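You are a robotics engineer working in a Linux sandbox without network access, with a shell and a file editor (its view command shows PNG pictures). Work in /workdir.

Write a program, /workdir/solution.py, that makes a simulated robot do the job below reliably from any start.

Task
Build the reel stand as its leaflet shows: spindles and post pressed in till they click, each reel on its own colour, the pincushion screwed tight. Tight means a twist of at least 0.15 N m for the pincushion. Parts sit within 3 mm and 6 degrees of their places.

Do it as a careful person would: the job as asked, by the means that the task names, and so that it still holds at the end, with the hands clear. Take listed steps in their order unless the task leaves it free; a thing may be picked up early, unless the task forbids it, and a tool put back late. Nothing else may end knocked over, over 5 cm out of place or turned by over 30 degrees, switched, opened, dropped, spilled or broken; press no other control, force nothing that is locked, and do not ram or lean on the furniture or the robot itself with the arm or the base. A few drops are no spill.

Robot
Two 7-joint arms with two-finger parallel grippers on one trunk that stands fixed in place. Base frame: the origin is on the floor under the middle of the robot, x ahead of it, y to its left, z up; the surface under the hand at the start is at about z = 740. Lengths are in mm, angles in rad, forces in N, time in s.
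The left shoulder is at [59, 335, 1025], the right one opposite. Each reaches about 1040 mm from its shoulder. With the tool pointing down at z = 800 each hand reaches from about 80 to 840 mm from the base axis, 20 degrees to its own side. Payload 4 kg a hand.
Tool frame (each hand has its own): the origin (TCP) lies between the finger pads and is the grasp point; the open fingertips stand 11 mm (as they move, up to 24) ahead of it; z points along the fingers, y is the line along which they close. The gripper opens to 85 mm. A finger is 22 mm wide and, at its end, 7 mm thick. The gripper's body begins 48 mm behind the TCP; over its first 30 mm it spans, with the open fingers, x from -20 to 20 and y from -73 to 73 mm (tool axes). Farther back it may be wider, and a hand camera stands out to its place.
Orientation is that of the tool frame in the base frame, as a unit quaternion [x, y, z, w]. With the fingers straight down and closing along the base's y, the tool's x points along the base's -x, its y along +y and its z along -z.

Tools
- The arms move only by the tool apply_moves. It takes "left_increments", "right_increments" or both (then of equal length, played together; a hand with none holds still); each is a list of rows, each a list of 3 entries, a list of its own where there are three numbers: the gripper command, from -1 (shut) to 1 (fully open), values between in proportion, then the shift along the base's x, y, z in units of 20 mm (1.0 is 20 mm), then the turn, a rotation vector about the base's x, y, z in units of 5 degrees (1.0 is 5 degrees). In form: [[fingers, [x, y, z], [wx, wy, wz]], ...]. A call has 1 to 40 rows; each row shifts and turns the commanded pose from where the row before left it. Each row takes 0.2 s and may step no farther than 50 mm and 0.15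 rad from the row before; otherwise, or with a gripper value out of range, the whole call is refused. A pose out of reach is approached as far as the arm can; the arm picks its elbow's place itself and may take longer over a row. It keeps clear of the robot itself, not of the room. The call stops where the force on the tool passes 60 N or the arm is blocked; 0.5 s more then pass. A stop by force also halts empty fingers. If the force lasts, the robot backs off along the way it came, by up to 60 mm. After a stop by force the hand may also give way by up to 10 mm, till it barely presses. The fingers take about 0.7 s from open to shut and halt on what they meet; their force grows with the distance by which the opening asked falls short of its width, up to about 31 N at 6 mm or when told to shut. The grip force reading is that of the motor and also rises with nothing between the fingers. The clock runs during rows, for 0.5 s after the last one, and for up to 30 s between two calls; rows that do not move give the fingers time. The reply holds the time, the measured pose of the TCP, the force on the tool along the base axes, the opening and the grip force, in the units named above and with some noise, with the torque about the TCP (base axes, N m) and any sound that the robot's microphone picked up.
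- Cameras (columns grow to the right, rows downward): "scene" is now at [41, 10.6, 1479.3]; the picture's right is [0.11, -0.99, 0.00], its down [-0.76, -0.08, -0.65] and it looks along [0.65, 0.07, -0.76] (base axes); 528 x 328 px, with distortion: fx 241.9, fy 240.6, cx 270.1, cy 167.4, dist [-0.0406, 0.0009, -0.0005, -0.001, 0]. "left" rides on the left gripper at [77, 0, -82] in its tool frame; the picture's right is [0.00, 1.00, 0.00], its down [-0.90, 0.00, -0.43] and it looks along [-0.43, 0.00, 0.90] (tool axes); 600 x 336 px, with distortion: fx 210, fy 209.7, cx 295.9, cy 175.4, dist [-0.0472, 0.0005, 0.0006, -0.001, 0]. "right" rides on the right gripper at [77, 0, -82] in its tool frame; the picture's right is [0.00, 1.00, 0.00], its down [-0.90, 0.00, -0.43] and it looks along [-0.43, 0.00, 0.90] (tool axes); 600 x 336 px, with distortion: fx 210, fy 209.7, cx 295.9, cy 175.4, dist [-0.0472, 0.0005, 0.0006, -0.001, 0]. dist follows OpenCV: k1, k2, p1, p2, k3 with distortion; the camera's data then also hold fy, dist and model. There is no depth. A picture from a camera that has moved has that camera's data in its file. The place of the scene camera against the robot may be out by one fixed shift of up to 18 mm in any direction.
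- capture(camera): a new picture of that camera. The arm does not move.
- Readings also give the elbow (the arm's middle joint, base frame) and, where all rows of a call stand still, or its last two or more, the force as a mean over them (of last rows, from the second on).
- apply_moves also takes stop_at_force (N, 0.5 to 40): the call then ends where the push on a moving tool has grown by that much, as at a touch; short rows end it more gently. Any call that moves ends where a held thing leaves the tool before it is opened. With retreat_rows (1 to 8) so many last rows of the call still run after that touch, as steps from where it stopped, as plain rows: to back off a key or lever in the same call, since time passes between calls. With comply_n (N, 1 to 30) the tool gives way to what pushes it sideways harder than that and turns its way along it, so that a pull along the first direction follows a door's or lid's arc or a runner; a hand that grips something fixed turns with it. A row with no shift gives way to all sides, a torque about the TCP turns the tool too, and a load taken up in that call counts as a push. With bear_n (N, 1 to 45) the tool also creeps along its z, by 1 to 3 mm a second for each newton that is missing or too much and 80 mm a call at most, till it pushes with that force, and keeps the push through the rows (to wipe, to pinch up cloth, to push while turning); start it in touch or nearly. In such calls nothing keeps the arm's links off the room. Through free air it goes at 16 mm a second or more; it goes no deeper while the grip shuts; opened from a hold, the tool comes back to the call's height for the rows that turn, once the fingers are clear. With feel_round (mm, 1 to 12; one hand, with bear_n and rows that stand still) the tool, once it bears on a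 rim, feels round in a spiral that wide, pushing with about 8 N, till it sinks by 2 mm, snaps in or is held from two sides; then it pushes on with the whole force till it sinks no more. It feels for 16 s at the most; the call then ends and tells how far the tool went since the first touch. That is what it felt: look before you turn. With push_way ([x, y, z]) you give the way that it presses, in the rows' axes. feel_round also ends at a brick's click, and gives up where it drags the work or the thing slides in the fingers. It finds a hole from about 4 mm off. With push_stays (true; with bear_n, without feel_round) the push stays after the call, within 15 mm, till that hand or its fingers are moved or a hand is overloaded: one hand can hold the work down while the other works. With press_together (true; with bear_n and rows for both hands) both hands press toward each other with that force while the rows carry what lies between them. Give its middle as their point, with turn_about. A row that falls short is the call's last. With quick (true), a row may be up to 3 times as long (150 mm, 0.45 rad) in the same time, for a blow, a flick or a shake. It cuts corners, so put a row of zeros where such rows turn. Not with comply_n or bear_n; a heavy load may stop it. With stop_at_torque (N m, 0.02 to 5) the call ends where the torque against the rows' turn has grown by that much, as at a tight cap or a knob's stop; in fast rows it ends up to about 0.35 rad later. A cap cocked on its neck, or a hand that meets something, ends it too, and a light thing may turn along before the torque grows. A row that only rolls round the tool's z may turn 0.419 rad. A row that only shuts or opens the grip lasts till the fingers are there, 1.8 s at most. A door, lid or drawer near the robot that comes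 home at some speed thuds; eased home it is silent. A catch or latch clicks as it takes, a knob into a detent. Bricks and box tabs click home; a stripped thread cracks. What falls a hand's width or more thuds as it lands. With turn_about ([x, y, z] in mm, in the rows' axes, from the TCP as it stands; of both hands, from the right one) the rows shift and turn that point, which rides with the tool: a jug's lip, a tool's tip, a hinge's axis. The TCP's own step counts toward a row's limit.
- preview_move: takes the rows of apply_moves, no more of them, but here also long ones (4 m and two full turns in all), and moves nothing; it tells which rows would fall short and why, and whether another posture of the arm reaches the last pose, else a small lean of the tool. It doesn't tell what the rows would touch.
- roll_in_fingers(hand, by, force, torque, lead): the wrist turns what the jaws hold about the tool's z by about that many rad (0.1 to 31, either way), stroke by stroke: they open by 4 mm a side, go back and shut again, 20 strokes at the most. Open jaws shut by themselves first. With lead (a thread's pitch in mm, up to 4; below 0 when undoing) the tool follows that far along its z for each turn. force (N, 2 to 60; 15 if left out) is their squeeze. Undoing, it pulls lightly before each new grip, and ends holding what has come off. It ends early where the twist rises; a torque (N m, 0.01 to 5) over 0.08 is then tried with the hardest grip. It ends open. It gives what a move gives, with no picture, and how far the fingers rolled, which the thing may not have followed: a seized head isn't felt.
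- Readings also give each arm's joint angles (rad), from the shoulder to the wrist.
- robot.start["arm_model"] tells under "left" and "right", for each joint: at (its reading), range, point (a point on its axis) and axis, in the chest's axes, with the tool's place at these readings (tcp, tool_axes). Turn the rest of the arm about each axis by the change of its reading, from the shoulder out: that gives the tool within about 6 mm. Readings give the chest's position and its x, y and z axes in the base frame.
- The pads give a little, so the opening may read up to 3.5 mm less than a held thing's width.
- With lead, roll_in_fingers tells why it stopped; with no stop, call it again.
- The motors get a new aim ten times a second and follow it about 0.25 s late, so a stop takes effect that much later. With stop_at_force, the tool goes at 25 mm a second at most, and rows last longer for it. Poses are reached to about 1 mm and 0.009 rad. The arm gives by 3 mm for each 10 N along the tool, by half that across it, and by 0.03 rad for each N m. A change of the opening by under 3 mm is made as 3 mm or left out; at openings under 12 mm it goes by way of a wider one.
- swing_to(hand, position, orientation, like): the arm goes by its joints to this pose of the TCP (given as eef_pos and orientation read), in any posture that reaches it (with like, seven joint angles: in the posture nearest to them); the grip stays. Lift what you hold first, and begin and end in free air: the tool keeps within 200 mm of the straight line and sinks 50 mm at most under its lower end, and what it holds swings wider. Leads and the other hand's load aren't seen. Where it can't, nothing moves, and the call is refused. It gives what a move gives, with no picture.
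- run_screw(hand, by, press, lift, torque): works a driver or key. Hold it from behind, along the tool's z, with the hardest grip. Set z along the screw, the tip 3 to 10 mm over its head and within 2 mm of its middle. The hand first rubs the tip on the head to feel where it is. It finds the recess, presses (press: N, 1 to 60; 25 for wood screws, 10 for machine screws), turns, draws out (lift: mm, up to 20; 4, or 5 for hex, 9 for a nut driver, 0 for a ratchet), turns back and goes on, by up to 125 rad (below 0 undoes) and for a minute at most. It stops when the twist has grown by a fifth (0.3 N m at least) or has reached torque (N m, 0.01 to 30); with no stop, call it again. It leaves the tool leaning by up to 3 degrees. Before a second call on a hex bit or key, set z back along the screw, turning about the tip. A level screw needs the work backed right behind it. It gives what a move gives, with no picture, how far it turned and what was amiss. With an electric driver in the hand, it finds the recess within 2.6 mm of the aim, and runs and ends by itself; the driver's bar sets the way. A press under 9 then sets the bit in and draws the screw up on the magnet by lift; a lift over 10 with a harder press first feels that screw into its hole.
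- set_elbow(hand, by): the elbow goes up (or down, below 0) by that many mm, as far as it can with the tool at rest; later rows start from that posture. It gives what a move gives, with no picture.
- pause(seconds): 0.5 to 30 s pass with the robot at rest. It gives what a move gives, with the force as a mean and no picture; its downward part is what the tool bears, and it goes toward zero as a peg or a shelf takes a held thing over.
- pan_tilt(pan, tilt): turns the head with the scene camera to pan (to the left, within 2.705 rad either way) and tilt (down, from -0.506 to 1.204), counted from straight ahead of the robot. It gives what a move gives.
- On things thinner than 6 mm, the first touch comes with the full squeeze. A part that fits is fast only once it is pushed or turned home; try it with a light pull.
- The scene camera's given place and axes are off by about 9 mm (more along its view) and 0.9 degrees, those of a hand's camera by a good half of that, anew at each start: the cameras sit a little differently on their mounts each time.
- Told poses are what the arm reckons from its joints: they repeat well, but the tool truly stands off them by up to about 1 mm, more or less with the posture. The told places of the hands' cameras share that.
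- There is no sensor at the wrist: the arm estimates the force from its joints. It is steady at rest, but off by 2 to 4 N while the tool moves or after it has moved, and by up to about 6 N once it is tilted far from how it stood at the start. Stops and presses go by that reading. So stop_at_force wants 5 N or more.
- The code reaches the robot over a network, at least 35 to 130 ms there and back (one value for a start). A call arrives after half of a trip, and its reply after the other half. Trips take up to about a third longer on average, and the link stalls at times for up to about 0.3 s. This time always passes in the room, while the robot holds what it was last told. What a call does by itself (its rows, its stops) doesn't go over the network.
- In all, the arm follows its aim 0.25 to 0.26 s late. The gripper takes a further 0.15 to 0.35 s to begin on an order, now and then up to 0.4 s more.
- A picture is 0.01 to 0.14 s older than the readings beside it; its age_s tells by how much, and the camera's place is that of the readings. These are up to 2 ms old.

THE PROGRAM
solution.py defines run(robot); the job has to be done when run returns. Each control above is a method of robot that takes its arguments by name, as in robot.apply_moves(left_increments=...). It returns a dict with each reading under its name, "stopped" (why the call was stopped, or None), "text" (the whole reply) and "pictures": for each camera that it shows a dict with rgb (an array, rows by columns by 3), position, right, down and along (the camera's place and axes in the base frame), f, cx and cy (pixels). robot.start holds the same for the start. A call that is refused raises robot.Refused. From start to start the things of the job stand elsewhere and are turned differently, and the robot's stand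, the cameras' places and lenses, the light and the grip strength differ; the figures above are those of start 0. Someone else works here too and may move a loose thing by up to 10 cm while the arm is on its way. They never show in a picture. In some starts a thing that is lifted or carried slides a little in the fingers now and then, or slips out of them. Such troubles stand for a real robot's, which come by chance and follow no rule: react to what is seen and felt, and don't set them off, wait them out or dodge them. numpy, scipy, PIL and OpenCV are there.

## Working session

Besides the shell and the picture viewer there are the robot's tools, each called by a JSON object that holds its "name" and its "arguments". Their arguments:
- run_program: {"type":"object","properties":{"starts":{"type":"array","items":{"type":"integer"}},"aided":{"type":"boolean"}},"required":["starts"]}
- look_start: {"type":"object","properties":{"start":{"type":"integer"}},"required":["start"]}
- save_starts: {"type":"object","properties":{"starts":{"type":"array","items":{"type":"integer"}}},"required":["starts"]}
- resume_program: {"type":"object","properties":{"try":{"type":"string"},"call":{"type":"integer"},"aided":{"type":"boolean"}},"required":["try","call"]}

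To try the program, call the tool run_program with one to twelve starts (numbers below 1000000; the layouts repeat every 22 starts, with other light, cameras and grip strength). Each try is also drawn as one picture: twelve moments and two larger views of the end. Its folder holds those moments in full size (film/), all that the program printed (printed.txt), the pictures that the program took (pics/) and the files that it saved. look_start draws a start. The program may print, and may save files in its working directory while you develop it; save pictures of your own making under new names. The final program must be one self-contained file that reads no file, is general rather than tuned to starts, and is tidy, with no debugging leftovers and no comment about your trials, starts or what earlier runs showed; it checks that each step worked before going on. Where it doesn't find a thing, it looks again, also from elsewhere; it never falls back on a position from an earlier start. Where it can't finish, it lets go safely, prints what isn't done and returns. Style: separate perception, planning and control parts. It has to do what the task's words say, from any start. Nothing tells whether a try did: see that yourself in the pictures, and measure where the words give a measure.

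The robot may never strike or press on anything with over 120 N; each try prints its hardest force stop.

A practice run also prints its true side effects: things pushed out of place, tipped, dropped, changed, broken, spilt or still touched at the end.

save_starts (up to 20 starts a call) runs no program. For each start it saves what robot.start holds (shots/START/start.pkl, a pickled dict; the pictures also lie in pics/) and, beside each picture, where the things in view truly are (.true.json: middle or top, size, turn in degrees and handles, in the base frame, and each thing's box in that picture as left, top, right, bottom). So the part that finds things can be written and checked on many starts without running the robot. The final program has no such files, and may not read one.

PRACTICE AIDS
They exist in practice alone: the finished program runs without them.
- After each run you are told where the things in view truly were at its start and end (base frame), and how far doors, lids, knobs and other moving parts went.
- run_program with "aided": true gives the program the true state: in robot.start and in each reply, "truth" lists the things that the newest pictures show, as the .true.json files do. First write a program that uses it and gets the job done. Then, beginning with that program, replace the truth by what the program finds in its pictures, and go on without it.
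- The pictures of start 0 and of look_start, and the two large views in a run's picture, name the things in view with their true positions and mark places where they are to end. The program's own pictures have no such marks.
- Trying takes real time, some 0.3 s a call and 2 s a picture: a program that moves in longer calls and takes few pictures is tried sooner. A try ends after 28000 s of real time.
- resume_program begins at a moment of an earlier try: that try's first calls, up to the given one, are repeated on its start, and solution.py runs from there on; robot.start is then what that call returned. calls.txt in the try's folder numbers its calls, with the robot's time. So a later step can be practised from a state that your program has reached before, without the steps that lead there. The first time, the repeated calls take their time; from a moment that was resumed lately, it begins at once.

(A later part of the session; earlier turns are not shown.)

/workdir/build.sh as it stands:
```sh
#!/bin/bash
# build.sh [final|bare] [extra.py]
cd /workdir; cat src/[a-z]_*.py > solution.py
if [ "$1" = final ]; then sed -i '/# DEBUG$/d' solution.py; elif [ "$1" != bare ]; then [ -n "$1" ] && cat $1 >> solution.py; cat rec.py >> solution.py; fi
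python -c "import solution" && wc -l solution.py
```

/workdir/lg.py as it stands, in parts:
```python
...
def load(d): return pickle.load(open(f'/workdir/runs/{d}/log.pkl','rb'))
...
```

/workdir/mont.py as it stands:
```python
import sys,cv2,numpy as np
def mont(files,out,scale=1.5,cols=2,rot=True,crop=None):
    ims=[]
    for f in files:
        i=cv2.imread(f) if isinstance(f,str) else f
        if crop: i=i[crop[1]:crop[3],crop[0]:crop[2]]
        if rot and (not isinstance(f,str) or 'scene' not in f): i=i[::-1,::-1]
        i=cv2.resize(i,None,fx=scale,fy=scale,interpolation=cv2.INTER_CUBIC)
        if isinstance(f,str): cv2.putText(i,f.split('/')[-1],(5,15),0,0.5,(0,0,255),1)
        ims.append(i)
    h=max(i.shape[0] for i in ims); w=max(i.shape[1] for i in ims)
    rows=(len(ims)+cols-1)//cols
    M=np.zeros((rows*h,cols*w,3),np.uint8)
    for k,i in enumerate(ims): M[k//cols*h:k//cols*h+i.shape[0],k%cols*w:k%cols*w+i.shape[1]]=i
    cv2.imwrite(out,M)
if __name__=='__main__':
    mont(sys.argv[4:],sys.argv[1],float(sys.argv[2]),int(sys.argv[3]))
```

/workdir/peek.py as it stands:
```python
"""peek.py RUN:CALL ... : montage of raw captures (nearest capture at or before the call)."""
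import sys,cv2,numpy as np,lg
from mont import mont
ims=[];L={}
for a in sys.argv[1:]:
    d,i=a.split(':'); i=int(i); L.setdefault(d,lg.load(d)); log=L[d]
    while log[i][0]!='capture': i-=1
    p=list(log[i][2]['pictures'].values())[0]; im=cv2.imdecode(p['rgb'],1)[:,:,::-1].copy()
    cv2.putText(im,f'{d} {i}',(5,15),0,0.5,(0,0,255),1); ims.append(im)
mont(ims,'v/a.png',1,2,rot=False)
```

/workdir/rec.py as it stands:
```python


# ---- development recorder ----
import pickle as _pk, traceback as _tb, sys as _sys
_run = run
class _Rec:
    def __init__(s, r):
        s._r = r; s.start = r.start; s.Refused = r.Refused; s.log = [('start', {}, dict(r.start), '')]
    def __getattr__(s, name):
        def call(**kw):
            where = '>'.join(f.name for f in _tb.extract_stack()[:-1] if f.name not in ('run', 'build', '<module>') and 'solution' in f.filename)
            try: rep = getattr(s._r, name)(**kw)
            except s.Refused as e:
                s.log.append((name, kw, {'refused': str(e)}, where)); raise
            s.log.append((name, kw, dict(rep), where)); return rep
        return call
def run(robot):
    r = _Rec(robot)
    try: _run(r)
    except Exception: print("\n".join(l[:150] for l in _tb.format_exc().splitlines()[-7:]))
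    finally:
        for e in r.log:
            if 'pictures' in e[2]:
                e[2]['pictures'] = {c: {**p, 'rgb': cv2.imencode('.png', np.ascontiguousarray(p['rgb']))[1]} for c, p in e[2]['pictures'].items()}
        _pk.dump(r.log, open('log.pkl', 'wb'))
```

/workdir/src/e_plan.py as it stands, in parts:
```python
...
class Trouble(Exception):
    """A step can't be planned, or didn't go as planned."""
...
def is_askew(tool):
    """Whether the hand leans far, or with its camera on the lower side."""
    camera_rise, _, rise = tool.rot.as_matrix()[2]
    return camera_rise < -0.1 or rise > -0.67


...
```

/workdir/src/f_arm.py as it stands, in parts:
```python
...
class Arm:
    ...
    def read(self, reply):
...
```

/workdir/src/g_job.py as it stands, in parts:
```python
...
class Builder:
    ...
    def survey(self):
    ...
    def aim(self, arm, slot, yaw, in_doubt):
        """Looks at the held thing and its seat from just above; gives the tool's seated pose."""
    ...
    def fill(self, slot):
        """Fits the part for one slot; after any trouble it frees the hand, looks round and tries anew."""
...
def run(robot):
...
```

```bash
cd /workdir && cat > x11.py <<'E'

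# ---- practice: staged drops ----
import builtins as _bi
def print(*a):
    if not str(a[0]).startswith(('fallen','  at','lead','spot')): _bi.print(*a)
_follow=Arm.follow; _state={'n':Counter(),'plan':None}
def _dropping(arm,*poses,pace=40.0,bearing=False,**options):
    st=_state
    if st['plan'] is None:
        st['rng']=np.random.default_rng(int(abs(arm.robot.start['left_eef_pos'][0])*10)); st['plan']=DROPS(st['rng'])
    d=poses[-1].pos-arm.aim.pos
    if arm.held and not bearing and np.hypot(*d[:2])>90 and not is_askew(arm.pose) and 'aim' in [f.name for f in __import__('traceback').extract_stack()]:
        k=arm.held.kind; st['n'][k]+=1
        if (k,st['n'][k]) in st['plan']:
            N=int(np.ceil(np.linalg.norm(d)/40)); j=int(st['rng'].integers(max(N//3-1,0),max(N-1,1))); op=(arm.width+5)/42.5-1
            rows=[[-1 if i<j else op,(d/N/20*(i<N)).tolist(),[0,0,0]] for i in range(j+4)]
            arm.robot.apply_moves(**{arm.side+'_increments':rows})
            arm.read(arm.robot.apply_moves(**{arm.side+'_increments':[[-1,[0,0,0],[0,0,0]]]})); arm.aim=arm.pose
            raise Trouble(f'STAGED {k} {len(arm.robot.log)}')
    return _follow(arm,*poses,pace=pace,bearing=bearing,**options)
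Arm.follow=_dropping
def _build(self):
    self.survey()
    for slot in self.slots[:NSLOTS]: self.fill(slot)
Builder.build=_build
VIEW_SHIFTS=VIEW_SHIFTS[:5]
E
cp x11.py x12.py; cat >> x12.py <<'E'
NSLOTS=6
def DROPS(rng): return [('spindle',1),('spindle',4),('spindle',7)]
E
./build.sh x12.py
```

```text
2175 solution.py
```

{"name": "run_program", "arguments": {"starts": [23,24,26,27,29,30,31,32,33,34]}}

```text
start 23: the program ran to its end; ended at 1040 s after 545 calls; force stops 0; side effects: none; picture: runs/048_start23/film.png
truly, at the start (base frame, mm): reel stand base middle [700.0, 0.0, 758.0], turned -90.0 degrees; red cotton reel middle [659.0, 289.0, 763.0], turned 42.0 degrees; orange cotton reel middle [757.0, 171.0, 763.0], turned 98.0 degrees; yellow cotton reel middle [572.0, 290.0, 763.0], turned -67.0 degrees; green cotton reel middle [556.0, 76.0, 763.0], turned -171.0 degrees; blue cotton reel middle [727.0, 267.0, 763.0], turned -147.0 degrees; purple cotton reel middle [589.0, 212.0, 763.0], turned -155.0 degrees; bobbin disc middle [618.0, -287.0, 752.0], turned 83.0 degrees; bobbin middle [692.0, -382.0, 746.0], turned 41.0 degrees; bobbin middle [659.0, -168.0, 746.0], turned 75.0 degrees; bobbin middle [763.0, -205.0, 746.0], turned -56.0 degrees; bobbin middle [552.0, -134.0, 746.0], turned 122.0 degrees; spindle middle [595.0, 391.0, 783.0], turned -88.0 degrees; spindle middle [635.0, 392.0, 783.0], turned -88.0 degrees; spindle middle [675.0, 393.0, 783.0], turned -88.0 degrees; spindle middle [715.0, 394.0, 783.0], turned -88.0 degrees
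truly, at the end (base frame, mm): reel stand base middle [701.0, -2.0, 758.0], turned -90.0 degrees; red cotton reel middle [659.0, 289.0, 763.0], turned 42.0 degrees; orange cotton reel middle [758.0, 173.0, 763.0], turned 99.0 degrees; yellow cotton reel middle [572.0, 290.0, 763.0], turned -67.0 degrees; green cotton reel middle [556.0, 76.0, 763.0], turned -171.0 degrees; blue cotton reel middle [727.0, 267.0, 763.0], turned -147.0 degrees; purple cotton reel middle [589.0, 212.0, 763.0], turned -155.0 degrees; bobbin disc middle [618.0, -287.0, 752.0], turned 83.0 degrees; bobbin middle [692.0, -382.0, 746.0], turned 41.0 degrees; bobbin middle [659.0, -168.0, 746.0], turned 75.0 degrees; bobbin middle [763.0, -205.0, 746.0], turned -56.0 degrees; bobbin middle [552.0, -134.0, 746.0], turned 122.0 degrees; spindle middle [769.0, 37.0, 786.0], turned -3.0 degrees; spindle middle [768.0, -41.0, 786.0], turned -123.0 degrees; spindle middle [633.0, 38.0, 786.0], turned 82.0 degrees; spindle middle [701.0, 76.0, 786.0], turned -116.0 degrees
Looking again: STAGED spindle 37
64 inspect spindle [742. 157. 744.] 0.91
64 right spindle [742. 157. 744.] left 8.1 lean -30 75.0 to [650. 139. 744.] 90
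77 set down spindle (0, 0) 0.1
79 right spindle [613. 139. 744.] right 0.1 lean -15 8 to [595. 392. 746.] 0
104 set down spindle (0, 0) -1.1
Looking again: STAGED spindle 163
191 inspect spindle [682.  92. 758.] 0.49
191 right spindle [682.  92. 758.] left 8.1 lean -23 75.0 to [768. 321. 744.] 90
Looking again: the spindle isn't where it was
226 inspect spindle [684.  96. 744.] 0.38
237 spindle 0.93 [ -2.9   0.3 -10.8]
239 gauged -0.6
Looking again: STAGED spindle 281
308 inspect spindle [642. 185. 744.] 0.85
308 right spindle [642. 185. 744.] left 0.6 lean -15 8 to [635. 393. 746.] 0
327 set down spindle (0, 0) 21.2
331 set down spindle (-3, 0) 0.8
348 inspect spindle [682.  98. 765.] 0.58
348 right spindle [682.  98. 765.] left 8.2 lean -2 8 to [704. 163. 744.] 90
365 set down spindle (0, 0) 5.9
398 inspect spindle [677. 182. 744.] 0.94
398 right spindle [677. 182. 744.] left 8.1 lean 0 8 to [704. 163. 744.] 90
Looking again: the spindle has left the fingers
435 inspect spindle [676. 182. 744.] 0.9
435 right spindle [676. 182. 744.] left 8.1 lean 0 8 to [704. 163. 744.] 90
Looking again: the spindle has left the fingers
477 inspect spindle [665. 136. 744.] 0.9
477 right spindle [665. 136. 744.] left 10.2 lean -35 8 to [685. 220. 744.] 90
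492 set down spindle (0, 0) 0.0
494 right spindle [673. 184. 744.] left 0.1 lean -15 8 to [635. 393. 746.] 0
514 set down spindle (0, 0) 2.1

start 24: the program ran to its end; ended at 970 s after 508 calls; force stops 0; side effects: none; picture: runs/048_start24/film.png
truly, at the start (base frame, mm): reel stand base middle [704.0, -73.0, 758.0], turned 94.0 degrees; red cotton reel middle [755.0, 160.0, 763.0], turned -174.0 degrees; orange cotton reel middle [586.0, 85.0, 763.0], turned -59.0 degrees; yellow cotton reel middle [686.0, 125.0, 763.0], turned -143.0 degrees; green cotton reel middle [549.0, -13.0, 763.0], turned 75.0 degrees; blue cotton reel middle [582.0, 163.0, 763.0], turned -117.0 degrees; purple cotton reel middle [793.0, 78.0, 763.0], turned 3.0 degrees; bobbin disc middle [592.0, -278.0, 752.0], turned -97.0 degrees; bobbin middle [562.0, -388.0, 746.0], turned 145.0 degrees; bobbin middle [736.0, -247.0, 746.0], turned -102.0 degrees; bobbin middle [787.0, -391.0, 746.0], turned 44.0 degrees; bobbin middle [808.0, -266.0, 746.0], turned -175.0 degrees; spindle middle [557.0, 278.0, 783.0], turned -97.0 degrees; spindle middle [596.0, 272.0, 783.0], turned -97.0 degrees; spindle middle [636.0, 267.0, 783.0], turned -97.0 degrees; spindle middle [676.0, 262.0, 783.0], turned -97.0 degrees
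truly, at the end (base frame, mm): reel stand base middle [703.0, -73.0, 758.0], turned 94.0 degrees; red cotton reel middle [755.0, 160.0, 763.0], turned -174.0 degrees; orange cotton reel middle [586.0, 85.0, 763.0], turned -59.0 degrees; yellow cotton reel middle [686.0, 125.0, 763.0], turned -143.0 degrees; green cotton reel middle [549.0, -13.0, 763.0], turned 75.0 degrees; blue cotton reel middle [582.0, 163.0, 763.0], turned -117.0 degrees; purple cotton reel middle [793.0, 78.0, 763.0], turned 3.0 degrees; bobbin disc middle [592.0, -278.0, 752.0], turned -97.0 degrees; bobbin middle [562.0, -388.0, 746.0], turned 145.0 degrees; bobbin middle [736.0, -247.0, 746.0], turned -102.0 degrees; bobbin middle [787.0, -391.0, 746.0], turned 44.0 degrees; bobbin middle [808.0, -266.0, 746.0], turned -175.0 degrees; spindle middle [767.0, -29.0, 786.0], turned -8.0 degrees; spindle middle [834.0, -95.0, 744.0], turned 2.0 degrees; spindle middle [773.0, -107.0, 786.0], turned -123.0 degrees; spindle middle [638.0, -117.0, 786.0], turned -130.0 degrees
Looking again: STAGED spindle 35
61 inspect spindle [754. -67. 764.] 0.5
61 right spindle [754. -67. 764.] right 8.1 lean -15 75.0 to [ 680. -399.  744.] 90
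75 set down spindle (0, 0) -2.1
77 right spindle [ 643. -407.  744.] right 0.1 lean -15 8 to [556. 278. 746.] 0
97 set down spindle (0, 0) -0.1
Looking again: STAGED spindle 126
Looking again: the spindle isn't where it was
211 inspect spindle [835. -96. 744.] 0.77
Looking again: STAGED spindle 224
250 inspect spindle [835. -96. 744.] 0.76
259 inspect spindle [ 659. -103.  764.] 0.54
259 right spindle [ 659. -103.  764.] right 8.2 lean 0 8 to [ 676. -424.  744.] 90
276 set down spindle (0, 0) -1.9
278 right spindle [ 643. -407.  744.] right 0.1 lean -15 8 to [556. 279. 746.] 0
294 set down spindle (0, 0) 1.4
338 inspect spindle [835. -96. 744.] 0.86
369 inspect spindle [835. -96. 744.] 0.96
400 inspect spindle [835. -96. 744.] 0.86
Looking again: no spindle stands in sight
427 inspect spindle [835. -96. 744.] 0.81
Looking again: no spindle stands in sight
456 inspect spindle [835. -96. 744.] 0.76
Looking again: no spindle stands in sight
480 inspect spindle [834. -96. 744.] 0.79
Looking again: no spindle stands in sight
507 inspect spindle [835. -96. 744.] 0.74
Looking again: no spindle stands in sight
Stopped: the spindle couldn't be fitted. Not done: 1 x spindle, 6 x reel, 1 x post, 1 x disc, 4 x bobbin, 1 x cushion

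start 26: the program ran to its end; ended at 1067 s after 532 calls; force stops 0; side effects: none; picture: runs/048_start26/film.png
truly, at the start (base frame, mm): reel stand base middle [728.0, -97.0, 758.0], turned -90.0 degrees; red cotton reel middle [558.0, 4.0, 763.0], turned -119.0 degrees; orange cotton reel middle [574.0, 67.0, 763.0], turned 3.0 degrees; yellow cotton reel middle [634.0, 68.0, 763.0], turned 64.0 degrees; green cotton reel middle [745.0, 118.0, 763.0], turned -32.0 degrees; blue cotton reel middle [775.0, 181.0, 763.0], turned 94.0 degrees; purple cotton reel middle [554.0, -71.0, 763.0], turned -54.0 degrees; bobbin disc middle [681.0, -303.0, 752.0], turned -173.0 degrees; bobbin middle [581.0, -274.0, 746.0], turned -113.0 degrees; bobbin middle [585.0, -449.0, 746.0], turned -4.0 degrees; bobbin middle [535.0, -261.0, 746.0], turned -54.0 degrees; bobbin middle [815.0, -397.0, 746.0], turned 151.0 degrees; spindle middle [585.0, 264.0, 783.0], turned -81.0 degrees; spindle middle [624.0, 271.0, 783.0], turned -81.0 degrees; spindle middle [663.0, 277.0, 783.0], turned -81.0 degrees; spindle middle [703.0, 284.0, 783.0], turned -81.0 degrees
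truly, at the end (base frame, mm): reel stand base middle [731.0, -93.0, 758.0], turned -90.0 degrees; red cotton reel middle [558.0, 4.0, 763.0], turned -119.0 degrees; orange cotton reel middle [574.0, 67.0, 763.0], turned 3.0 degrees; yellow cotton reel middle [610.0, 134.0, 763.0], turned 65.0 degrees; green cotton reel middle [745.0, 118.0, 763.0], turned -32.0 degrees; blue cotton reel middle [775.0, 181.0, 763.0], turned 94.0 degrees; purple cotton reel middle [554.0, -71.0, 763.0], turned -54.0 degrees; bobbin disc middle [681.0, -303.0, 752.0], turned -173.0 degrees; bobbin middle [581.0, -274.0, 746.0], turned -113.0 degrees; bobbin middle [585.0, -449.0, 746.0], turned -4.0 degrees; bobbin middle [535.0, -261.0, 746.0], turned -54.0 degrees; bobbin middle [815.0, -397.0, 746.0], turned 151.0 degrees; spindle middle [747.0, -21.0, 766.0], turned -168.0 degrees; spindle middle [799.0, -54.0, 786.0], turned -103.0 degrees; spindle middle [731.0, -15.0, 786.0], turned -134.0 degrees; spindle middle [798.0, -132.0, 786.0], turned -119.0 degrees
Looking again: STAGED spindle 35
60 inspect spindle [734.  -7. 758.] 0.46
60 right spindle [734.  -7. 758.] left 9.0 lean -24 75.0 to [635. 177. 744.] 90
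Looking again: the spindle isn't where it was
89 inspect spindle [730.  -2. 760.] 0.44
Looking again: STAGED spindle 141
171 inspect spindle [586.  19. 744.] 0.89
171 right spindle [586.  19. 744.] right 33.1 lean 0 8 to [ 602. -380.  744.] 90
187 set down spindle (0, 0) 0.2
189 right spindle [ 568. -365.  744.] left 0.1 lean -52 8 to [585. 266. 746.] 0
209 set down spindle (0, 0) 1.7
233 set down spindle (0, 0) 0.5
235 right spindle [ 568. -365.  744.] right 2.7 lean -15 8 to [585. 266. 746.] 0
257 set down spindle (0, 0) 2.0
273 inspect spindle [579.  14. 744.] 0.12
Looking again: STAGED spindle 328
353 inspect spindle [676. -17. 744.] 0.24
361 inspect spindle [672. -19. 757.] 0.5
361 right spindle [672. -19. 757.] left 8.1 lean -34 75.0 to [700.  44. 744.] 90
Looking again: the spindle isn't where it was
392 inspect spindle [670. -26. 761.] 0.6
392 right spindle [670. -26. 761.] right 8.3 lean -34 8 to [ 706. -443.  744.] 90
408 set down spindle (0, 0) 5.3
421 inspect spindle [661. -21. 755.] 0.18
Looking again: no spindle stands in sight
446 inspect spindle [ 676. -428.  744.] 0.85
446 right spindle [ 676. -428.  744.] right 0.1 lean -15 8 to [585. 266. 746.] 0
463 set down spindle (0, 0) 3.3
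482 inspect spindle [735.  -2. 767.] 0.74
482 right spindle [735.  -2. 767.] left 35.8 lean -25 8 to [700. 226. 744.] 90
Looking again: the fingers met something beside the spindle
522 inspect spindle [737.  -7. 764.] 0.57
522 right spindle [737.  -7. 764.] left 8.1 lean -36 75.0 to [725. 195. 744.] 90
Looking again: the fingers missed the spindle
Stopped: the spindle couldn't be fitted. Not done: 2 x spindle, 6 x reel, 1 x post, 1 x disc, 4 x bobbin, 1 x cushion

start 27: the program ran to its end; ended at 1001 s after 515 calls; force stops 0; side effects: none; picture: runs/048_start27/film.png
truly, at the start (base frame, mm): reel stand base middle [719.0, 14.0, 758.0], turned -83.0 degrees; red cotton reel middle [799.0, 191.0, 763.0], turned -80.0 degrees; orange cotton reel middle [601.0, 186.0, 763.0], turned 78.0 degrees; yellow cotton reel middle [672.0, 413.0, 763.0], turned -45.0 degrees; green cotton reel middle [555.0, -25.0, 763.0], turned -15.0 degrees; blue cotton reel middle [600.0, 411.0, 763.0], turned 20.0 degrees; purple cotton reel middle [716.0, 247.0, 763.0], turned 149.0 degrees; bobbin disc middle [660.0, -200.0, 752.0], turned -117.0 degrees; bobbin middle [645.0, -305.0, 746.0], turned 32.0 degrees; bobbin middle [549.0, -332.0, 746.0], turned 81.0 degrees; bobbin middle [663.0, -355.0, 746.0], turned 103.0 degrees; bobbin middle [712.0, -314.0, 746.0], turned -144.0 degrees; spindle middle [595.0, 350.0, 783.0], turned -90.0 degrees; spindle middle [635.0, 350.0, 783.0], turned -90.0 degrees; spindle middle [675.0, 350.0, 783.0], turned -90.0 degrees; spindle middle [715.0, 350.0, 783.0], turned -90.0 degrees
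truly, at the end (base frame, mm): reel stand base middle [719.0, 14.0, 758.0], turned -83.0 degrees; red cotton reel middle [827.0, 190.0, 763.0], turned -70.0 degrees; orange cotton reel middle [601.0, 186.0, 763.0], turned 78.0 degrees; yellow cotton reel middle [672.0, 413.0, 763.0], turned -45.0 degrees; green cotton reel middle [555.0, -25.0, 763.0], turned -15.0 degrees; blue cotton reel middle [600.0, 411.0, 763.0], turned 20.0 degrees; purple cotton reel middle [716.0, 247.0, 763.0], turned 149.0 degrees; bobbin disc middle [660.0, -200.0, 752.0], turned -117.0 degrees; bobbin middle [645.0, -305.0, 746.0], turned 32.0 degrees; bobbin middle [549.0, -332.0, 746.0], turned 81.0 degrees; bobbin middle [663.0, -355.0, 746.0], turned 103.0 degrees; bobbin middle [712.0, -314.0, 746.0], turned -144.0 degrees; spindle middle [840.0, 152.0, 744.0], turned -128.0 degrees; spindle middle [781.0, 60.0, 786.0], turned -113.0 degrees; spindle middle [710.0, 91.0, 786.0], turned -148.0 degrees; spindle middle [791.0, -17.0, 786.0], turned -117.0 degrees
Looking again: STAGED spindle 37
65 inspect spindle [802. 161. 744.] 0.88
65 right spindle [802. 161. 744.] left 10.6 lean -30 75.0 to [602. 267. 744.] 90
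Looking again: the fingers missed the spindle
99 inspect spindle [838. 152. 744.] 0.81
124 inspect spindle [838. 152. 744.] 0.77
152 inspect spindle [838. 152. 744.] 0.77
Looking again: STAGED spindle 164
189 inspect spindle [838. 152. 744.] 0.85
198 inspect spindle [674. -76. 765.] 0.96
198 right spindle [674. -76. 765.] right 8.1 lean 0 75.0 to [ 629. -402.  744.] 90
217 set down spindle (0, 0) -0.0
219 right spindle [ 595. -386.  744.] left 0.1 lean -52 8 to [594. 350. 746.] 0
238 set down spindle (0, 0) 0.0
274 inspect spindle [838. 152. 744.] 0.71
300 inspect spindle [838. 152. 744.] 0.9
Looking again: STAGED spindle 312
337 inspect spindle [666.  46. 764.] 0.84
337 right spindle [666.  46. 764.] right 0.2 lean -15 8 to [594. 350. 746.] 0
357 set down spindle (0, 0) 2.7
379 inspect spindle [838. 152. 744.] 0.87
404 inspect spindle [838. 152. 744.] 0.87
Looking again: no spindle stands in sight
430 inspect spindle [838. 152. 744.] 0.79
Looking again: no spindle stands in sight
459 inspect spindle [838. 152. 744.] 0.85
Looking again: no spindle stands in sight
488 inspect spindle [838. 152. 744.] 0.76
Looking again: no spindle stands in sight
515 inspect spindle [838. 152. 744.] 0.86
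Looking again: no spindle stands in sight
Stopped: the spindle couldn't be fitted. Not done: 1 x spindle, 6 x reel, 1 x post, 1 x disc, 4 x bobbin, 1 x cushion

start 29: the program ran to its end; ended at 1128 s after 568 calls; force stops 0; side effects: none; picture: runs/048_start29/film.png
truly, at the start (base frame, mm): reel stand base middle [704.0, -12.0, 758.0], turned -91.0 degrees; red cotton reel middle [646.0, 138.0, 763.0], turned -85.0 degrees; orange cotton reel middle [799.0, 275.0, 763.0], turned -157.0 degrees; yellow cotton reel middle [563.0, 125.0, 763.0], turned 89.0 degrees; green cotton reel middle [658.0, 281.0, 763.0], turned 21.0 degrees; blue cotton reel middle [626.0, 208.0, 763.0], turned 10.0 degrees; purple cotton reel middle [777.0, 179.0, 763.0], turned 37.0 degrees; bobbin disc middle [606.0, -230.0, 752.0], turned -114.0 degrees; bobbin middle [814.0, -370.0, 746.0], turned -97.0 degrees; bobbin middle [564.0, 43.0, 746.0], turned -126.0 degrees; bobbin middle [729.0, -309.0, 746.0], turned -153.0 degrees; bobbin middle [643.0, -391.0, 746.0], turned 46.0 degrees; spindle middle [572.0, 368.0, 783.0], turned -91.0 degrees; spindle middle [612.0, 368.0, 783.0], turned -91.0 degrees; spindle middle [652.0, 367.0, 783.0], turned -91.0 degrees; spindle middle [692.0, 367.0, 783.0], turned -91.0 degrees
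truly, at the end (base frame, mm): reel stand base middle [705.0, -13.0, 758.0], turned -91.0 degrees; red cotton reel middle [638.0, 135.0, 763.0], turned -98.0 degrees; orange cotton reel middle [799.0, 275.0, 763.0], turned -157.0 degrees; yellow cotton reel middle [563.0, 125.0, 763.0], turned 89.0 degrees; green cotton reel middle [658.0, 281.0, 763.0], turned 21.0 degrees; blue cotton reel middle [625.0, 205.0, 763.0], turned 7.0 degrees; purple cotton reel middle [777.0, 179.0, 763.0], turned 37.0 degrees; bobbin disc middle [606.0, -230.0, 752.0], turned -114.0 degrees; bobbin middle [814.0, -370.0, 746.0], turned -97.0 degrees; bobbin middle [564.0, 43.0, 746.0], turned -126.0 degrees; bobbin middle [729.0, -309.0, 746.0], turned -153.0 degrees; bobbin middle [643.0, -391.0, 746.0], turned 46.0 degrees; spindle middle [703.0, -91.0, 786.0], turned 140.0 degrees; spindle middle [772.0, -53.0, 786.0], turned -123.0 degrees; spindle middle [773.0, 25.0, 786.0], turned -118.0 degrees; spindle middle [706.0, 65.0, 786.0], turned -116.0 degrees
Looking again: STAGED spindle 38
66 inspect spindle [769.  14. 767.] 0.82
66 right spindle [769.  14. 767.] right 8.1 lean -30 75.0 to [ 601. -345.  744.] 90
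Looking again: the fingers missed the spindle
Looking again: the spindle isn't where it was
142 inspect spindle [802.  -5. 766.] 0.72
142 right spindle [802.  -5. 766.] left 11.4 lean -24 8 to [572. 369. 746.] 0
160 set down spindle (0, 0) 1.1
183 set down spindle (0, 0) -0.3
185 right spindle [800.  -7. 766.] left 10.8 lean -35 8 to [564. 237. 744.] 90
203 set down spindle (0, 0) 0.6
205 right spindle [565. 274. 744.] left 0.7 lean -15 8 to [572. 369. 746.] 0
222 set down spindle (0, 0) 0.4
Looking again: STAGED spindle 258
284 inspect spindle [662. 208. 744.] 0.85
284 right spindle [662. 208. 744.] left 10.0 lean -15 8 to [612. 368. 746.] 0
304 set down spindle (0, 0) 0.3
Looking again: STAGED spindle 366
396 inspect spindle [659. 131. 744.] 0.88
396 right spindle [659. 131. 744.] right 27.5 lean -15 8 to [572. 369. 746.] 0
Looking again: the right arm fell short by 9 mm
435 inspect spindle [661. 130. 744.] 0.87
462 inspect spindle [661. 130. 744.] 0.84
Looking again: no spindle stands in sight
486 inspect spindle [661. 130. 744.] 0.85
Looking again: no spindle stands in sight
512 inspect spindle [661. 130. 744.] 0.89
Looking again: no spindle stands in sight
539 inspect spindle [661. 130. 744.] 0.88
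Looking again: no spindle stands in sight
568 inspect spindle [661. 130. 744.] 0.89
Looking again: no spindle stands in sight
Stopped: the spindle couldn't be fitted. Not done: 1 x spindle, 6 x reel, 1 x post, 1 x disc, 4 x bobbin, 1 x cushion

start 30: the program ran to its end; ended at 1001 s after 501 calls; force stops 0; side effects: none; picture: runs/048_start30/film.png
truly, at the start (base frame, mm): reel stand base middle [704.0, -10.0, 758.0], turned -83.0 degrees; red cotton reel middle [528.0, 105.0, 763.0], turned -54.0 degrees; orange cotton reel middle [593.0, 294.0, 763.0], turned -80.0 degrees; yellow cotton reel middle [719.0, 284.0, 763.0], turned -8.0 degrees; green cotton reel middle [728.0, 205.0, 763.0], turned -140.0 degrees; blue cotton reel middle [657.0, 244.0, 763.0], turned 23.0 degrees; purple cotton reel middle [802.0, 236.0, 763.0], turned 100.0 degrees; bobbin disc middle [611.0, -207.0, 752.0], turned -173.0 degrees; bobbin middle [725.0, -169.0, 746.0], turned -61.0 degrees; bobbin middle [762.0, -349.0, 746.0], turned 177.0 degrees; bobbin middle [605.0, -320.0, 746.0], turned -165.0 degrees; bobbin middle [680.0, -332.0, 746.0], turned 16.0 degrees; spindle middle [605.0, 356.0, 783.0], turned -90.0 degrees; spindle middle [645.0, 356.0, 783.0], turned -90.0 degrees; spindle middle [685.0, 356.0, 783.0], turned -90.0 degrees; spindle middle [725.0, 356.0, 783.0], turned -90.0 degrees
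truly, at the end (base frame, mm): reel stand base middle [704.0, -9.0, 758.0], turned -83.0 degrees; red cotton reel middle [528.0, 105.0, 763.0], turned -54.0 degrees; orange cotton reel middle [593.0, 294.0, 763.0], turned -80.0 degrees; yellow cotton reel middle [719.0, 284.0, 763.0], turned -8.0 degrees; green cotton reel middle [728.0, 205.0, 763.0], turned -140.0 degrees; blue cotton reel middle [657.0, 244.0, 763.0], turned 23.0 degrees; purple cotton reel middle [802.0, 236.0, 763.0], turned 100.0 degrees; bobbin disc middle [611.0, -207.0, 752.0], turned -173.0 degrees; bobbin middle [725.0, -169.0, 746.0], turned -61.0 degrees; bobbin middle [762.0, -349.0, 746.0], turned 177.0 degrees; bobbin middle [605.0, -320.0, 746.0], turned -165.0 degrees; bobbin middle [680.0, -332.0, 746.0], turned 16.0 degrees; spindle middle [766.0, 38.0, 786.0], turned -8.0 degrees; spindle middle [695.0, 69.0, 786.0], turned 139.0 degrees; spindle middle [713.0, -86.0, 786.0], turned -128.0 degrees; spindle middle [775.0, -40.0, 786.0], turned -121.0 degrees
Looking again: STAGED spindle 38
65 inspect spindle [856. -90. 766.] 0.52
65 right spindle [856. -90. 766.] right 21.3 lean -34 8 to [ 602. -402.  744.] 90
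Looking again: the fingers met something beside the spindle
112 inspect spindle [856. -89. 769.] 0.52
112 right spindle [856. -89. 769.] left 22.9 lean -38 8 to [605. 203. 744.] 90
Looking again: the left arm finds no way to swing
133 set down spindle (0, 0) -0.1
164 inspect spindle [819. -91. 744.] 0.89
164 right spindle [819. -91. 744.] right 12.3 lean -35 8 to [ 709. -318.  744.] 90
175 set down spindle (0, 0) -0.5
177 right spindle [ 703. -281.  744.] left 0.1 lean -52 8 to [605. 356. 746.] 0
195 set down spindle (0, 0) 0.5
220 set down spindle (0, 0) -0.2
222 right spindle [ 702. -280.  744.] right 0.2 lean -24 8 to [605. 356. 746.] 0
244 set down spindle (0, 0) 2.9
Looking again: STAGED spindle 298
328 inspect spindle [669.   7. 765.] 1.0
328 right spindle [669.   7. 765.] right 0.3 lean -24 8 to [605. 357. 746.] 0
347 set down spindle (0, 0) 3.3
Looking again: STAGED spindle 411
435 inspect spindle [624. 173. 744.] 0.86
435 right spindle [624. 173. 744.] left 0.1 lean -15 8 to [645. 358. 746.] 0
453 set down spindle (0, 0) 1.5

start 31: the program ran to its end; ended at 917 s after 447 calls; force stops 0; side effects: none; picture: runs/048_start31/film.png
truly, at the start (base frame, mm): reel stand base middle [694.0, 39.0, 758.0], turned 175.0 degrees; red cotton reel middle [610.0, 202.0, 763.0], turned -173.0 degrees; orange cotton reel middle [570.0, 411.0, 763.0], turned -29.0 degrees; yellow cotton reel middle [608.0, 268.0, 763.0], turned -124.0 degrees; green cotton reel middle [732.0, 434.0, 763.0], turned -151.0 degrees; blue cotton reel middle [660.0, 408.0, 763.0], turned -169.0 degrees; purple cotton reel middle [740.0, 241.0, 763.0], turned -19.0 degrees; bobbin disc middle [597.0, -234.0, 752.0], turned -165.0 degrees; bobbin middle [517.0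, -18.0, 746.0], turned 59.0 degrees; bobbin middle [702.0, -286.0, 746.0], turned 104.0 degrees; bobbin middle [648.0, -134.0, 746.0], turned -100.0 degrees; bobbin middle [718.0, -351.0, 746.0], turned 80.0 degrees; spindle middle [604.0, 340.0, 783.0], turned -91.0 degrees; spindle middle [644.0, 339.0, 783.0], turned -91.0 degrees; spindle middle [684.0, 338.0, 783.0], turned -91.0 degrees; spindle middle [724.0, 337.0, 783.0], turned -91.0 degrees
truly, at the end (base frame, mm): reel stand base middle [694.0, 39.0, 758.0], turned 175.0 degrees; red cotton reel middle [610.0, 202.0, 763.0], turned -173.0 degrees; orange cotton reel middle [570.0, 411.0, 763.0], turned -29.0 degrees; yellow cotton reel middle [608.0, 268.0, 763.0], turned -124.0 degrees; green cotton reel middle [732.0, 434.0, 763.0], turned -151.0 degrees; blue cotton reel middle [660.0, 408.0, 763.0], turned -169.0 degrees; purple cotton reel middle [740.0, 241.0, 763.0], turned -19.0 degrees; bobbin disc middle [597.0, -234.0, 752.0], turned -165.0 degrees; bobbin middle [517.0, -18.0, 746.0], turned 59.0 degrees; bobbin middle [702.0, -286.0, 746.0], turned 104.0 degrees; bobbin middle [648.0, -134.0, 746.0], turned -100.0 degrees; bobbin middle [718.0, -351.0, 746.0], turned 80.0 degrees; spindle middle [738.0, 103.0, 786.0], turned -89.0 degrees; spindle middle [673.0, 87.0, 766.0], turned -3.0 degrees; spindle middle [771.0, 32.0, 786.0], turned -115.0 degrees; spindle middle [724.0, 337.0, 783.0], turned -91.0 degrees
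Looking again: STAGED spindle 36
66 inspect spindle [763.  25. 767.] 0.9
66 right spindle [763.  25. 767.] left 8.1 lean -30 75.0 to [603. -99. 744.] 90
Looking again: the fingers missed the spindle
100 inspect spindle [790.  10. 766.] 0.82
100 right spindle [790.  10. 766.] left 10.2 lean -35 8 to [558. 103. 744.] 90
114 set down spindle (0, 0) -0.2
116 right spindle [568. 139. 744.] left 0.3 lean -24 8 to [605. 340. 746.] 0
135 set down spindle (0, 0) 3.0
Looking again: STAGED spindle 195
225 inspect spindle [683.  88. 766.] 0.96
225 right spindle [683.  88. 766.] right 0.2 lean -52 8 to [605. 340. 746.] 0
Looking again: the right arm finds no way to swing
258 set down spindle (0, 0) 0.0
290 inspect spindle [680.  88. 766.] 0.92
290 right spindle [680.  88. 766.] right 0.2 lean -52 8 to [605. 340. 746.] 0
Looking again: the right arm finds no way to swing
321 set down spindle (0, 0) -0.1
349 inspect spindle [678.  88. 767.] 0.92
349 right spindle [678.  88. 767.] right 0.2 lean -52 8 to [605. 340. 746.] 0
Looking again: the right arm finds no way to swing
379 set down spindle (0, 0) -0.1
410 inspect spindle [675.  87. 767.] 0.95
410 right spindle [675.  87. 767.] right 0.2 lean -52 8 to [605. 340. 746.] 0
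Looking again: the right arm fell short by 9 mm
Stopped: the spindle couldn't be fitted. Not done: 4 x spindle, 6 x reel, 1 x post, 1 x disc, 4 x bobbin, 1 x cushion
442 set down spindle (0, 0) -0.4

start 32: the program ran to its end; ended at 797 s after 396 calls; force stops 0; side effects: none; picture: runs/048_start32/film.png
truly, at the start (base frame, mm): reel stand base middle [638.0, -46.0, 758.0], turned -86.0 degrees; red cotton reel middle [568.0, 412.0, 763.0], turned -68.0 degrees; orange cotton reel middle [539.0, 296.0, 763.0], turned -13.0 degrees; yellow cotton reel middle [778.0, 262.0, 763.0], turned -109.0 degrees; green cotton reel middle [709.0, 124.0, 763.0], turned -78.0 degrees; blue cotton reel middle [592.0, 117.0, 763.0], turned 175.0 degrees; purple cotton reel middle [776.0, 112.0, 763.0], turned -101.0 degrees; bobbin disc middle [622.0, -287.0, 752.0], turned 178.0 degrees; bobbin middle [777.0, -396.0, 746.0], turned 56.0 degrees; bobbin middle [716.0, -353.0, 746.0], turned 151.0 degrees; bobbin middle [639.0, -370.0, 746.0], turned 59.0 degrees; bobbin middle [710.0, -249.0, 746.0], turned -97.0 degrees; spindle middle [601.0, 346.0, 783.0], turned -91.0 degrees; spindle middle [641.0, 345.0, 783.0], turned -91.0 degrees; spindle middle [681.0, 344.0, 783.0], turned -91.0 degrees; spindle middle [721.0, 343.0, 783.0], turned -91.0 degrees
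truly, at the end (base frame, mm): reel stand base middle [639.0, -45.0, 758.0], turned -86.0 degrees; red cotton reel middle [568.0, 412.0, 763.0], turned -68.0 degrees; orange cotton reel middle [539.0, 296.0, 763.0], turned -13.0 degrees; yellow cotton reel middle [778.0, 262.0, 763.0], turned -109.0 degrees; green cotton reel middle [709.0, 124.0, 763.0], turned -78.0 degrees; blue cotton reel middle [592.0, 117.0, 763.0], turned 175.0 degrees; purple cotton reel middle [776.0, 112.0, 763.0], turned -101.0 degrees; bobbin disc middle [622.0, -287.0, 752.0], turned 178.0 degrees; bobbin middle [777.0, -396.0, 746.0], turned 56.0 degrees; bobbin middle [716.0, -353.0, 746.0], turned 151.0 degrees; bobbin middle [639.0, -370.0, 746.0], turned 59.0 degrees; bobbin middle [710.0, -249.0, 746.0], turned -97.0 degrees; spindle middle [704.0, -2.0, 786.0], turned -105.0 degrees; spindle middle [634.0, 33.0, 786.0], turned -14.0 degrees; spindle middle [709.0, -80.0, 786.0], turned -126.0 degrees; spindle middle [644.0, -123.0, 786.0], turned -133.0 degrees
Looking again: STAGED spindle 37
64 inspect spindle [651. 128. 744.] 0.95
64 right spindle [651. 128. 744.] right 0.9 lean -24 8 to [602. 348. 746.] 0
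Looking again: the fingers missed the spindle
120 inspect spindle [652. 129. 744.] 0.89
120 right spindle [652. 129. 744.] left 5.3 lean -15 8 to [601. 347. 746.] 0
138 set down spindle (0, 0) 1.8
Looking again: STAGED spindle 198
224 inspect spindle [637. 113. 744.] 0.86
224 right spindle [637. 113. 744.] right 0.1 lean -15 8 to [601. 348. 746.] 0
242 set down spindle (0, 0) 3.9
265 spindle 0.88 [-1.4  0.4 -4.9]
267 gauged -0.8
Looking again: STAGED spindle 308
331 inspect spindle [583. -19. 766.] 0.78
331 right spindle [583. -19. 766.] right 0.2 lean -15 8 to [641. 347. 746.] 0
348 set down spindle (0, 0) 3.2

start 33: the program ran to its end; ended at 647 s after 369 calls; force stops 0; side effects: none; picture: runs/048_start33/film.png
truly, at the start (base frame, mm): reel stand base middle [717.0, 83.0, 758.0], turned 180.0 degrees; red cotton reel middle [723.0, 371.0, 763.0], turned -155.0 degrees; orange cotton reel middle [533.0, 356.0, 763.0], turned 16.0 degrees; yellow cotton reel middle [601.0, 249.0, 763.0], turned -82.0 degrees; green cotton reel middle [568.0, 148.0, 763.0], turned 157.0 degrees; blue cotton reel middle [794.0, 513.0, 763.0], turned -129.0 degrees; purple cotton reel middle [702.0, 276.0, 763.0], turned -164.0 degrees; bobbin disc middle [634.0, -214.0, 752.0], turned 92.0 degrees; bobbin middle [588.0, -56.0, 746.0], turned 169.0 degrees; bobbin middle [822.0, -161.0, 746.0], turned 10.0 degrees; bobbin middle [632.0, -54.0, 746.0], turned 119.0 degrees; bobbin middle [778.0, -172.0, 746.0], turned -48.0 degrees; spindle middle [595.0, 450.0, 783.0], turned -90.0 degrees; spindle middle [635.0, 450.0, 783.0], turned -90.0 degrees; spindle middle [675.0, 450.0, 783.0], turned -90.0 degrees; spindle middle [715.0, 450.0, 783.0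], turned -90.0 degrees
truly, at the end (base frame, mm): reel stand base middle [717.0, 85.0, 758.0], turned 180.0 degrees; red cotton reel middle [723.0, 371.0, 763.0], turned -155.0 degrees; orange cotton reel middle [533.0, 356.0, 763.0], turned 16.0 degrees; yellow cotton reel middle [600.0, 249.0, 763.0], turned -82.0 degrees; green cotton reel middle [568.0, 148.0, 763.0], turned 157.0 degrees; blue cotton reel middle [794.0, 513.0, 763.0], turned -129.0 degrees; purple cotton reel middle [741.0, 240.0, 763.0], turned -158.0 degrees; bobbin disc middle [634.0, -214.0, 752.0], turned 92.0 degrees; bobbin middle [588.0, -56.0, 746.0], turned 169.0 degrees; bobbin middle [822.0, -161.0, 746.0], turned 10.0 degrees; bobbin middle [632.0, -54.0, 746.0], turned 119.0 degrees; bobbin middle [778.0, -172.0, 746.0], turned -48.0 degrees; spindle middle [757.0, 152.0, 786.0], turned 72.0 degrees; spindle middle [795.0, 84.0, 786.0], turned -114.0 degrees; spindle middle [679.0, 152.0, 786.0], turned -83.0 degrees; spindle middle [756.0, 17.0, 786.0], turned -126.0 degrees
Looking again: STAGED spindle 36
65 inspect spindle [676. 258. 744.] 0.95
65 right spindle [676. 258. 744.] left 1.0 lean -15 8 to [595. 450. 746.] 0
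83 set down spindle (0, 0) 2.3
Looking again: STAGED spindle 147
172 inspect spindle [705. 253. 744.] 0.91
172 right spindle [705. 253. 744.] left 8.1 lean 0 75.0 to [678. 315. 744.] 90
184 set down spindle (0, 0) -0.2
186 right spindle [643. 328. 744.] left 0.1 lean -15 8 to [634. 451. 746.] 0
205 set down spindle (0, 0) 3.8
246 spindle 0.89 [-1.1 -0.4 -8.9]
248 gauged -1.7
Looking again: STAGED spindle 271
302 inspect spindle [618. 230. 744.] 0.88
302 right spindle [618. 230. 744.] left 0.1 lean -15 8 to [634. 451. 746.] 0
319 set down spindle (0, 0) 3.0

start 34: the program ran to its end; ended at 718 s after 366 calls; force stops 0; side effects: none; picture: runs/048_start34/film.png
truly, at the start (base frame, mm): reel stand base middle [713.0, -68.0, 758.0], turned -95.0 degrees; red cotton reel middle [637.0, 88.0, 763.0], turned -99.0 degrees; orange cotton reel middle [559.0, 4.0, 763.0], turned 135.0 degrees; yellow cotton reel middle [763.0, 370.0, 763.0], turned 58.0 degrees; green cotton reel middle [622.0, 236.0, 763.0], turned 60.0 degrees; blue cotton reel middle [593.0, 169.0, 763.0], turned -29.0 degrees; purple cotton reel middle [738.0, 115.0, 763.0], turned -14.0 degrees; bobbin disc middle [679.0, -274.0, 752.0], turned -22.0 degrees; bobbin middle [550.0, -266.0, 746.0], turned 107.0 degrees; bobbin middle [683.0, -417.0, 746.0], turned 122.0 degrees; bobbin middle [816.0, -327.0, 746.0], turned -160.0 degrees; bobbin middle [569.0, -351.0, 746.0], turned -55.0 degrees; spindle middle [595.0, 300.0, 783.0], turned -90.0 degrees; spindle middle [635.0, 300.0, 783.0], turned -90.0 degrees; spindle middle [675.0, 300.0, 783.0], turned -90.0 degrees; spindle middle [715.0, 300.0, 783.0], turned -90.0 degrees
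truly, at the end (base frame, mm): reel stand base middle [713.0, -68.0, 758.0], turned -96.0 degrees; red cotton reel middle [637.0, 88.0, 763.0], turned -99.0 degrees; orange cotton reel middle [559.0, 4.0, 763.0], turned 135.0 degrees; yellow cotton reel middle [763.0, 370.0, 763.0], turned 58.0 degrees; green cotton reel middle [622.0, 236.0, 763.0], turned 60.0 degrees; blue cotton reel middle [593.0, 169.0, 763.0], turned -29.0 degrees; purple cotton reel middle [740.0, 122.0, 763.0], turned -15.0 degrees; bobbin disc middle [679.0, -274.0, 752.0], turned -22.0 degrees; bobbin middle [550.0, -266.0, 746.0], turned 107.0 degrees; bobbin middle [683.0, -417.0, 746.0], turned 122.0 degrees; bobbin middle [816.0, -327.0, 746.0], turned -160.0 degrees; bobbin middle [569.0, -351.0, 746.0], turned -55.0 degrees; spindle middle [777.0, -114.0, 786.0], turned 129.0 degrees; spindle middle [784.0, -36.0, 786.0], turned -112.0 degrees; spindle middle [706.0, -146.0, 786.0], turned -37.0 degrees; spindle middle [721.0, 10.0, 786.0], turned -112.0 degrees
Looking again: STAGED spindle 34
61 inspect spindle [730. 103. 744.] 0.86
61 right spindle [730. 103. 744.] left 9.8 lean 0 75.0 to [750. 192. 744.] 90
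79 set down spindle (0, 0) 0.1
81 right spindle [718. 211. 744.] left 0.7 lean -15 8 to [595. 301. 746.] 0
100 set down spindle (0, 0) 0.5
Looking again: STAGED spindle 162
191 inspect spindle [702. 116. 744.] 0.89
191 right spindle [702. 116. 744.] right 1.8 lean -52 8 to [595. 301. 746.] 0
208 set down spindle (0, 0) -1.0
Looking again: STAGED spindle 268
296 inspect spindle [662. -67. 765.] 0.84
296 right spindle [662. -67. 765.] right 0.2 lean -15 8 to [595. 301. 746.] 0
315 set down spindle (0, 0) 1.3
```

```bash
cd /workdir; for r in "27 65 78" "29 66 78" "31 66 78" "32 64 100"; do set -- $r; python lg.py 048_start$1 $2 $3 'seize>(feel|move|grip>set|conf)' | cut -c1-90; echo; done
python - <<'E'
import lg,subprocess
a=[]
for d,i in (('27',65),('29',66),('31',66),('32',64),('23',191),('26',60),('26',361),('30',65)):
    L=lg.load('048_start'+d)
    j=next(k for k in range(i,len(L)) if L[k][3].endswith('seize>confirm>look'))
    a.append(f'048_start{d}:{j}')
subprocess.run(['python','peek.py']+a)
E
```

```text
67 capture left _build>stand_up>right>seize>confirm>look
68 t132 l 1  p801.3,160.6,789.5 y52 F0.2,-1.3,0.0 w85.3   _build>stand_up>right>seize>move
69 t134 l 7 [6.0] p800.0,161.3,759.0 y51 F-1.3,-0.3,0.3 w85.3   _build>stand_up>right>seiz
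70 t135 l 1  p801.2,160.7,758.6 y51 F-0.6,-0.1,-1.4 w85.3   _build>stand_up>right>seize>mo
71 t137 l 1  p801.7,159.6,765.5 y52 F-3.0,0.5,7.3 w0.0   _build>stand_up>right>seize>grip>

70 capture right _build>stand_up>right>seize>confirm>look
71 t142 r 1  p767.3,13.3,811.0 y25 F3.0,-1.8,-3.2 w85.2   _build>stand_up>right>seize>move
72 t144 r 6 [6.0] p766.5,13.7,780.9 y25 F1.4,-0.3,-1.7 w85.2   _build>stand_up>right>seize
73 t147 r 1  p767.6,15.3,788.5 y25 F0.1,-2.2,4.5 w0.0   _build>stand_up>right>seize>grip>s

68 capture left _build>stand_up>right>seize>confirm>look
69 t127 l 7 [6.0] p760.1,22.5,780.9 y27 F-0.1,1.5,0.2 w85.2   _build>stand_up>right>seize>
70 t127 l 1  p760.8,24.1,782.5 y27 F0.5,0.9,0.2 w85.2   _build>stand_up>right>seize>move>_
71 t129 l 1  p762.0,23.0,788.6 y27 F-0.1,1.4,7.2 w0.0   _build>stand_up>right>seize>grip>s

71 capture right _build>stand_up>right>seize>confirm>look
72 t147 r 1  p662.1,88.1,796.9 y-77 F-2.0,0.1,0.0 w20.3   _build>stand_up>right>seize>move
73 t149 r 6 [6.0] p661.7,88.2,767.0 y-77 F-0.6,-0.7,0.4 w20.3   _build>stand_up>right>seiz
74 t150 r 1  p662.7,88.6,770.4 y-77 F0.4,-0.3,3.5 w0.0   _build>stand_up>right>seize>grip>
```

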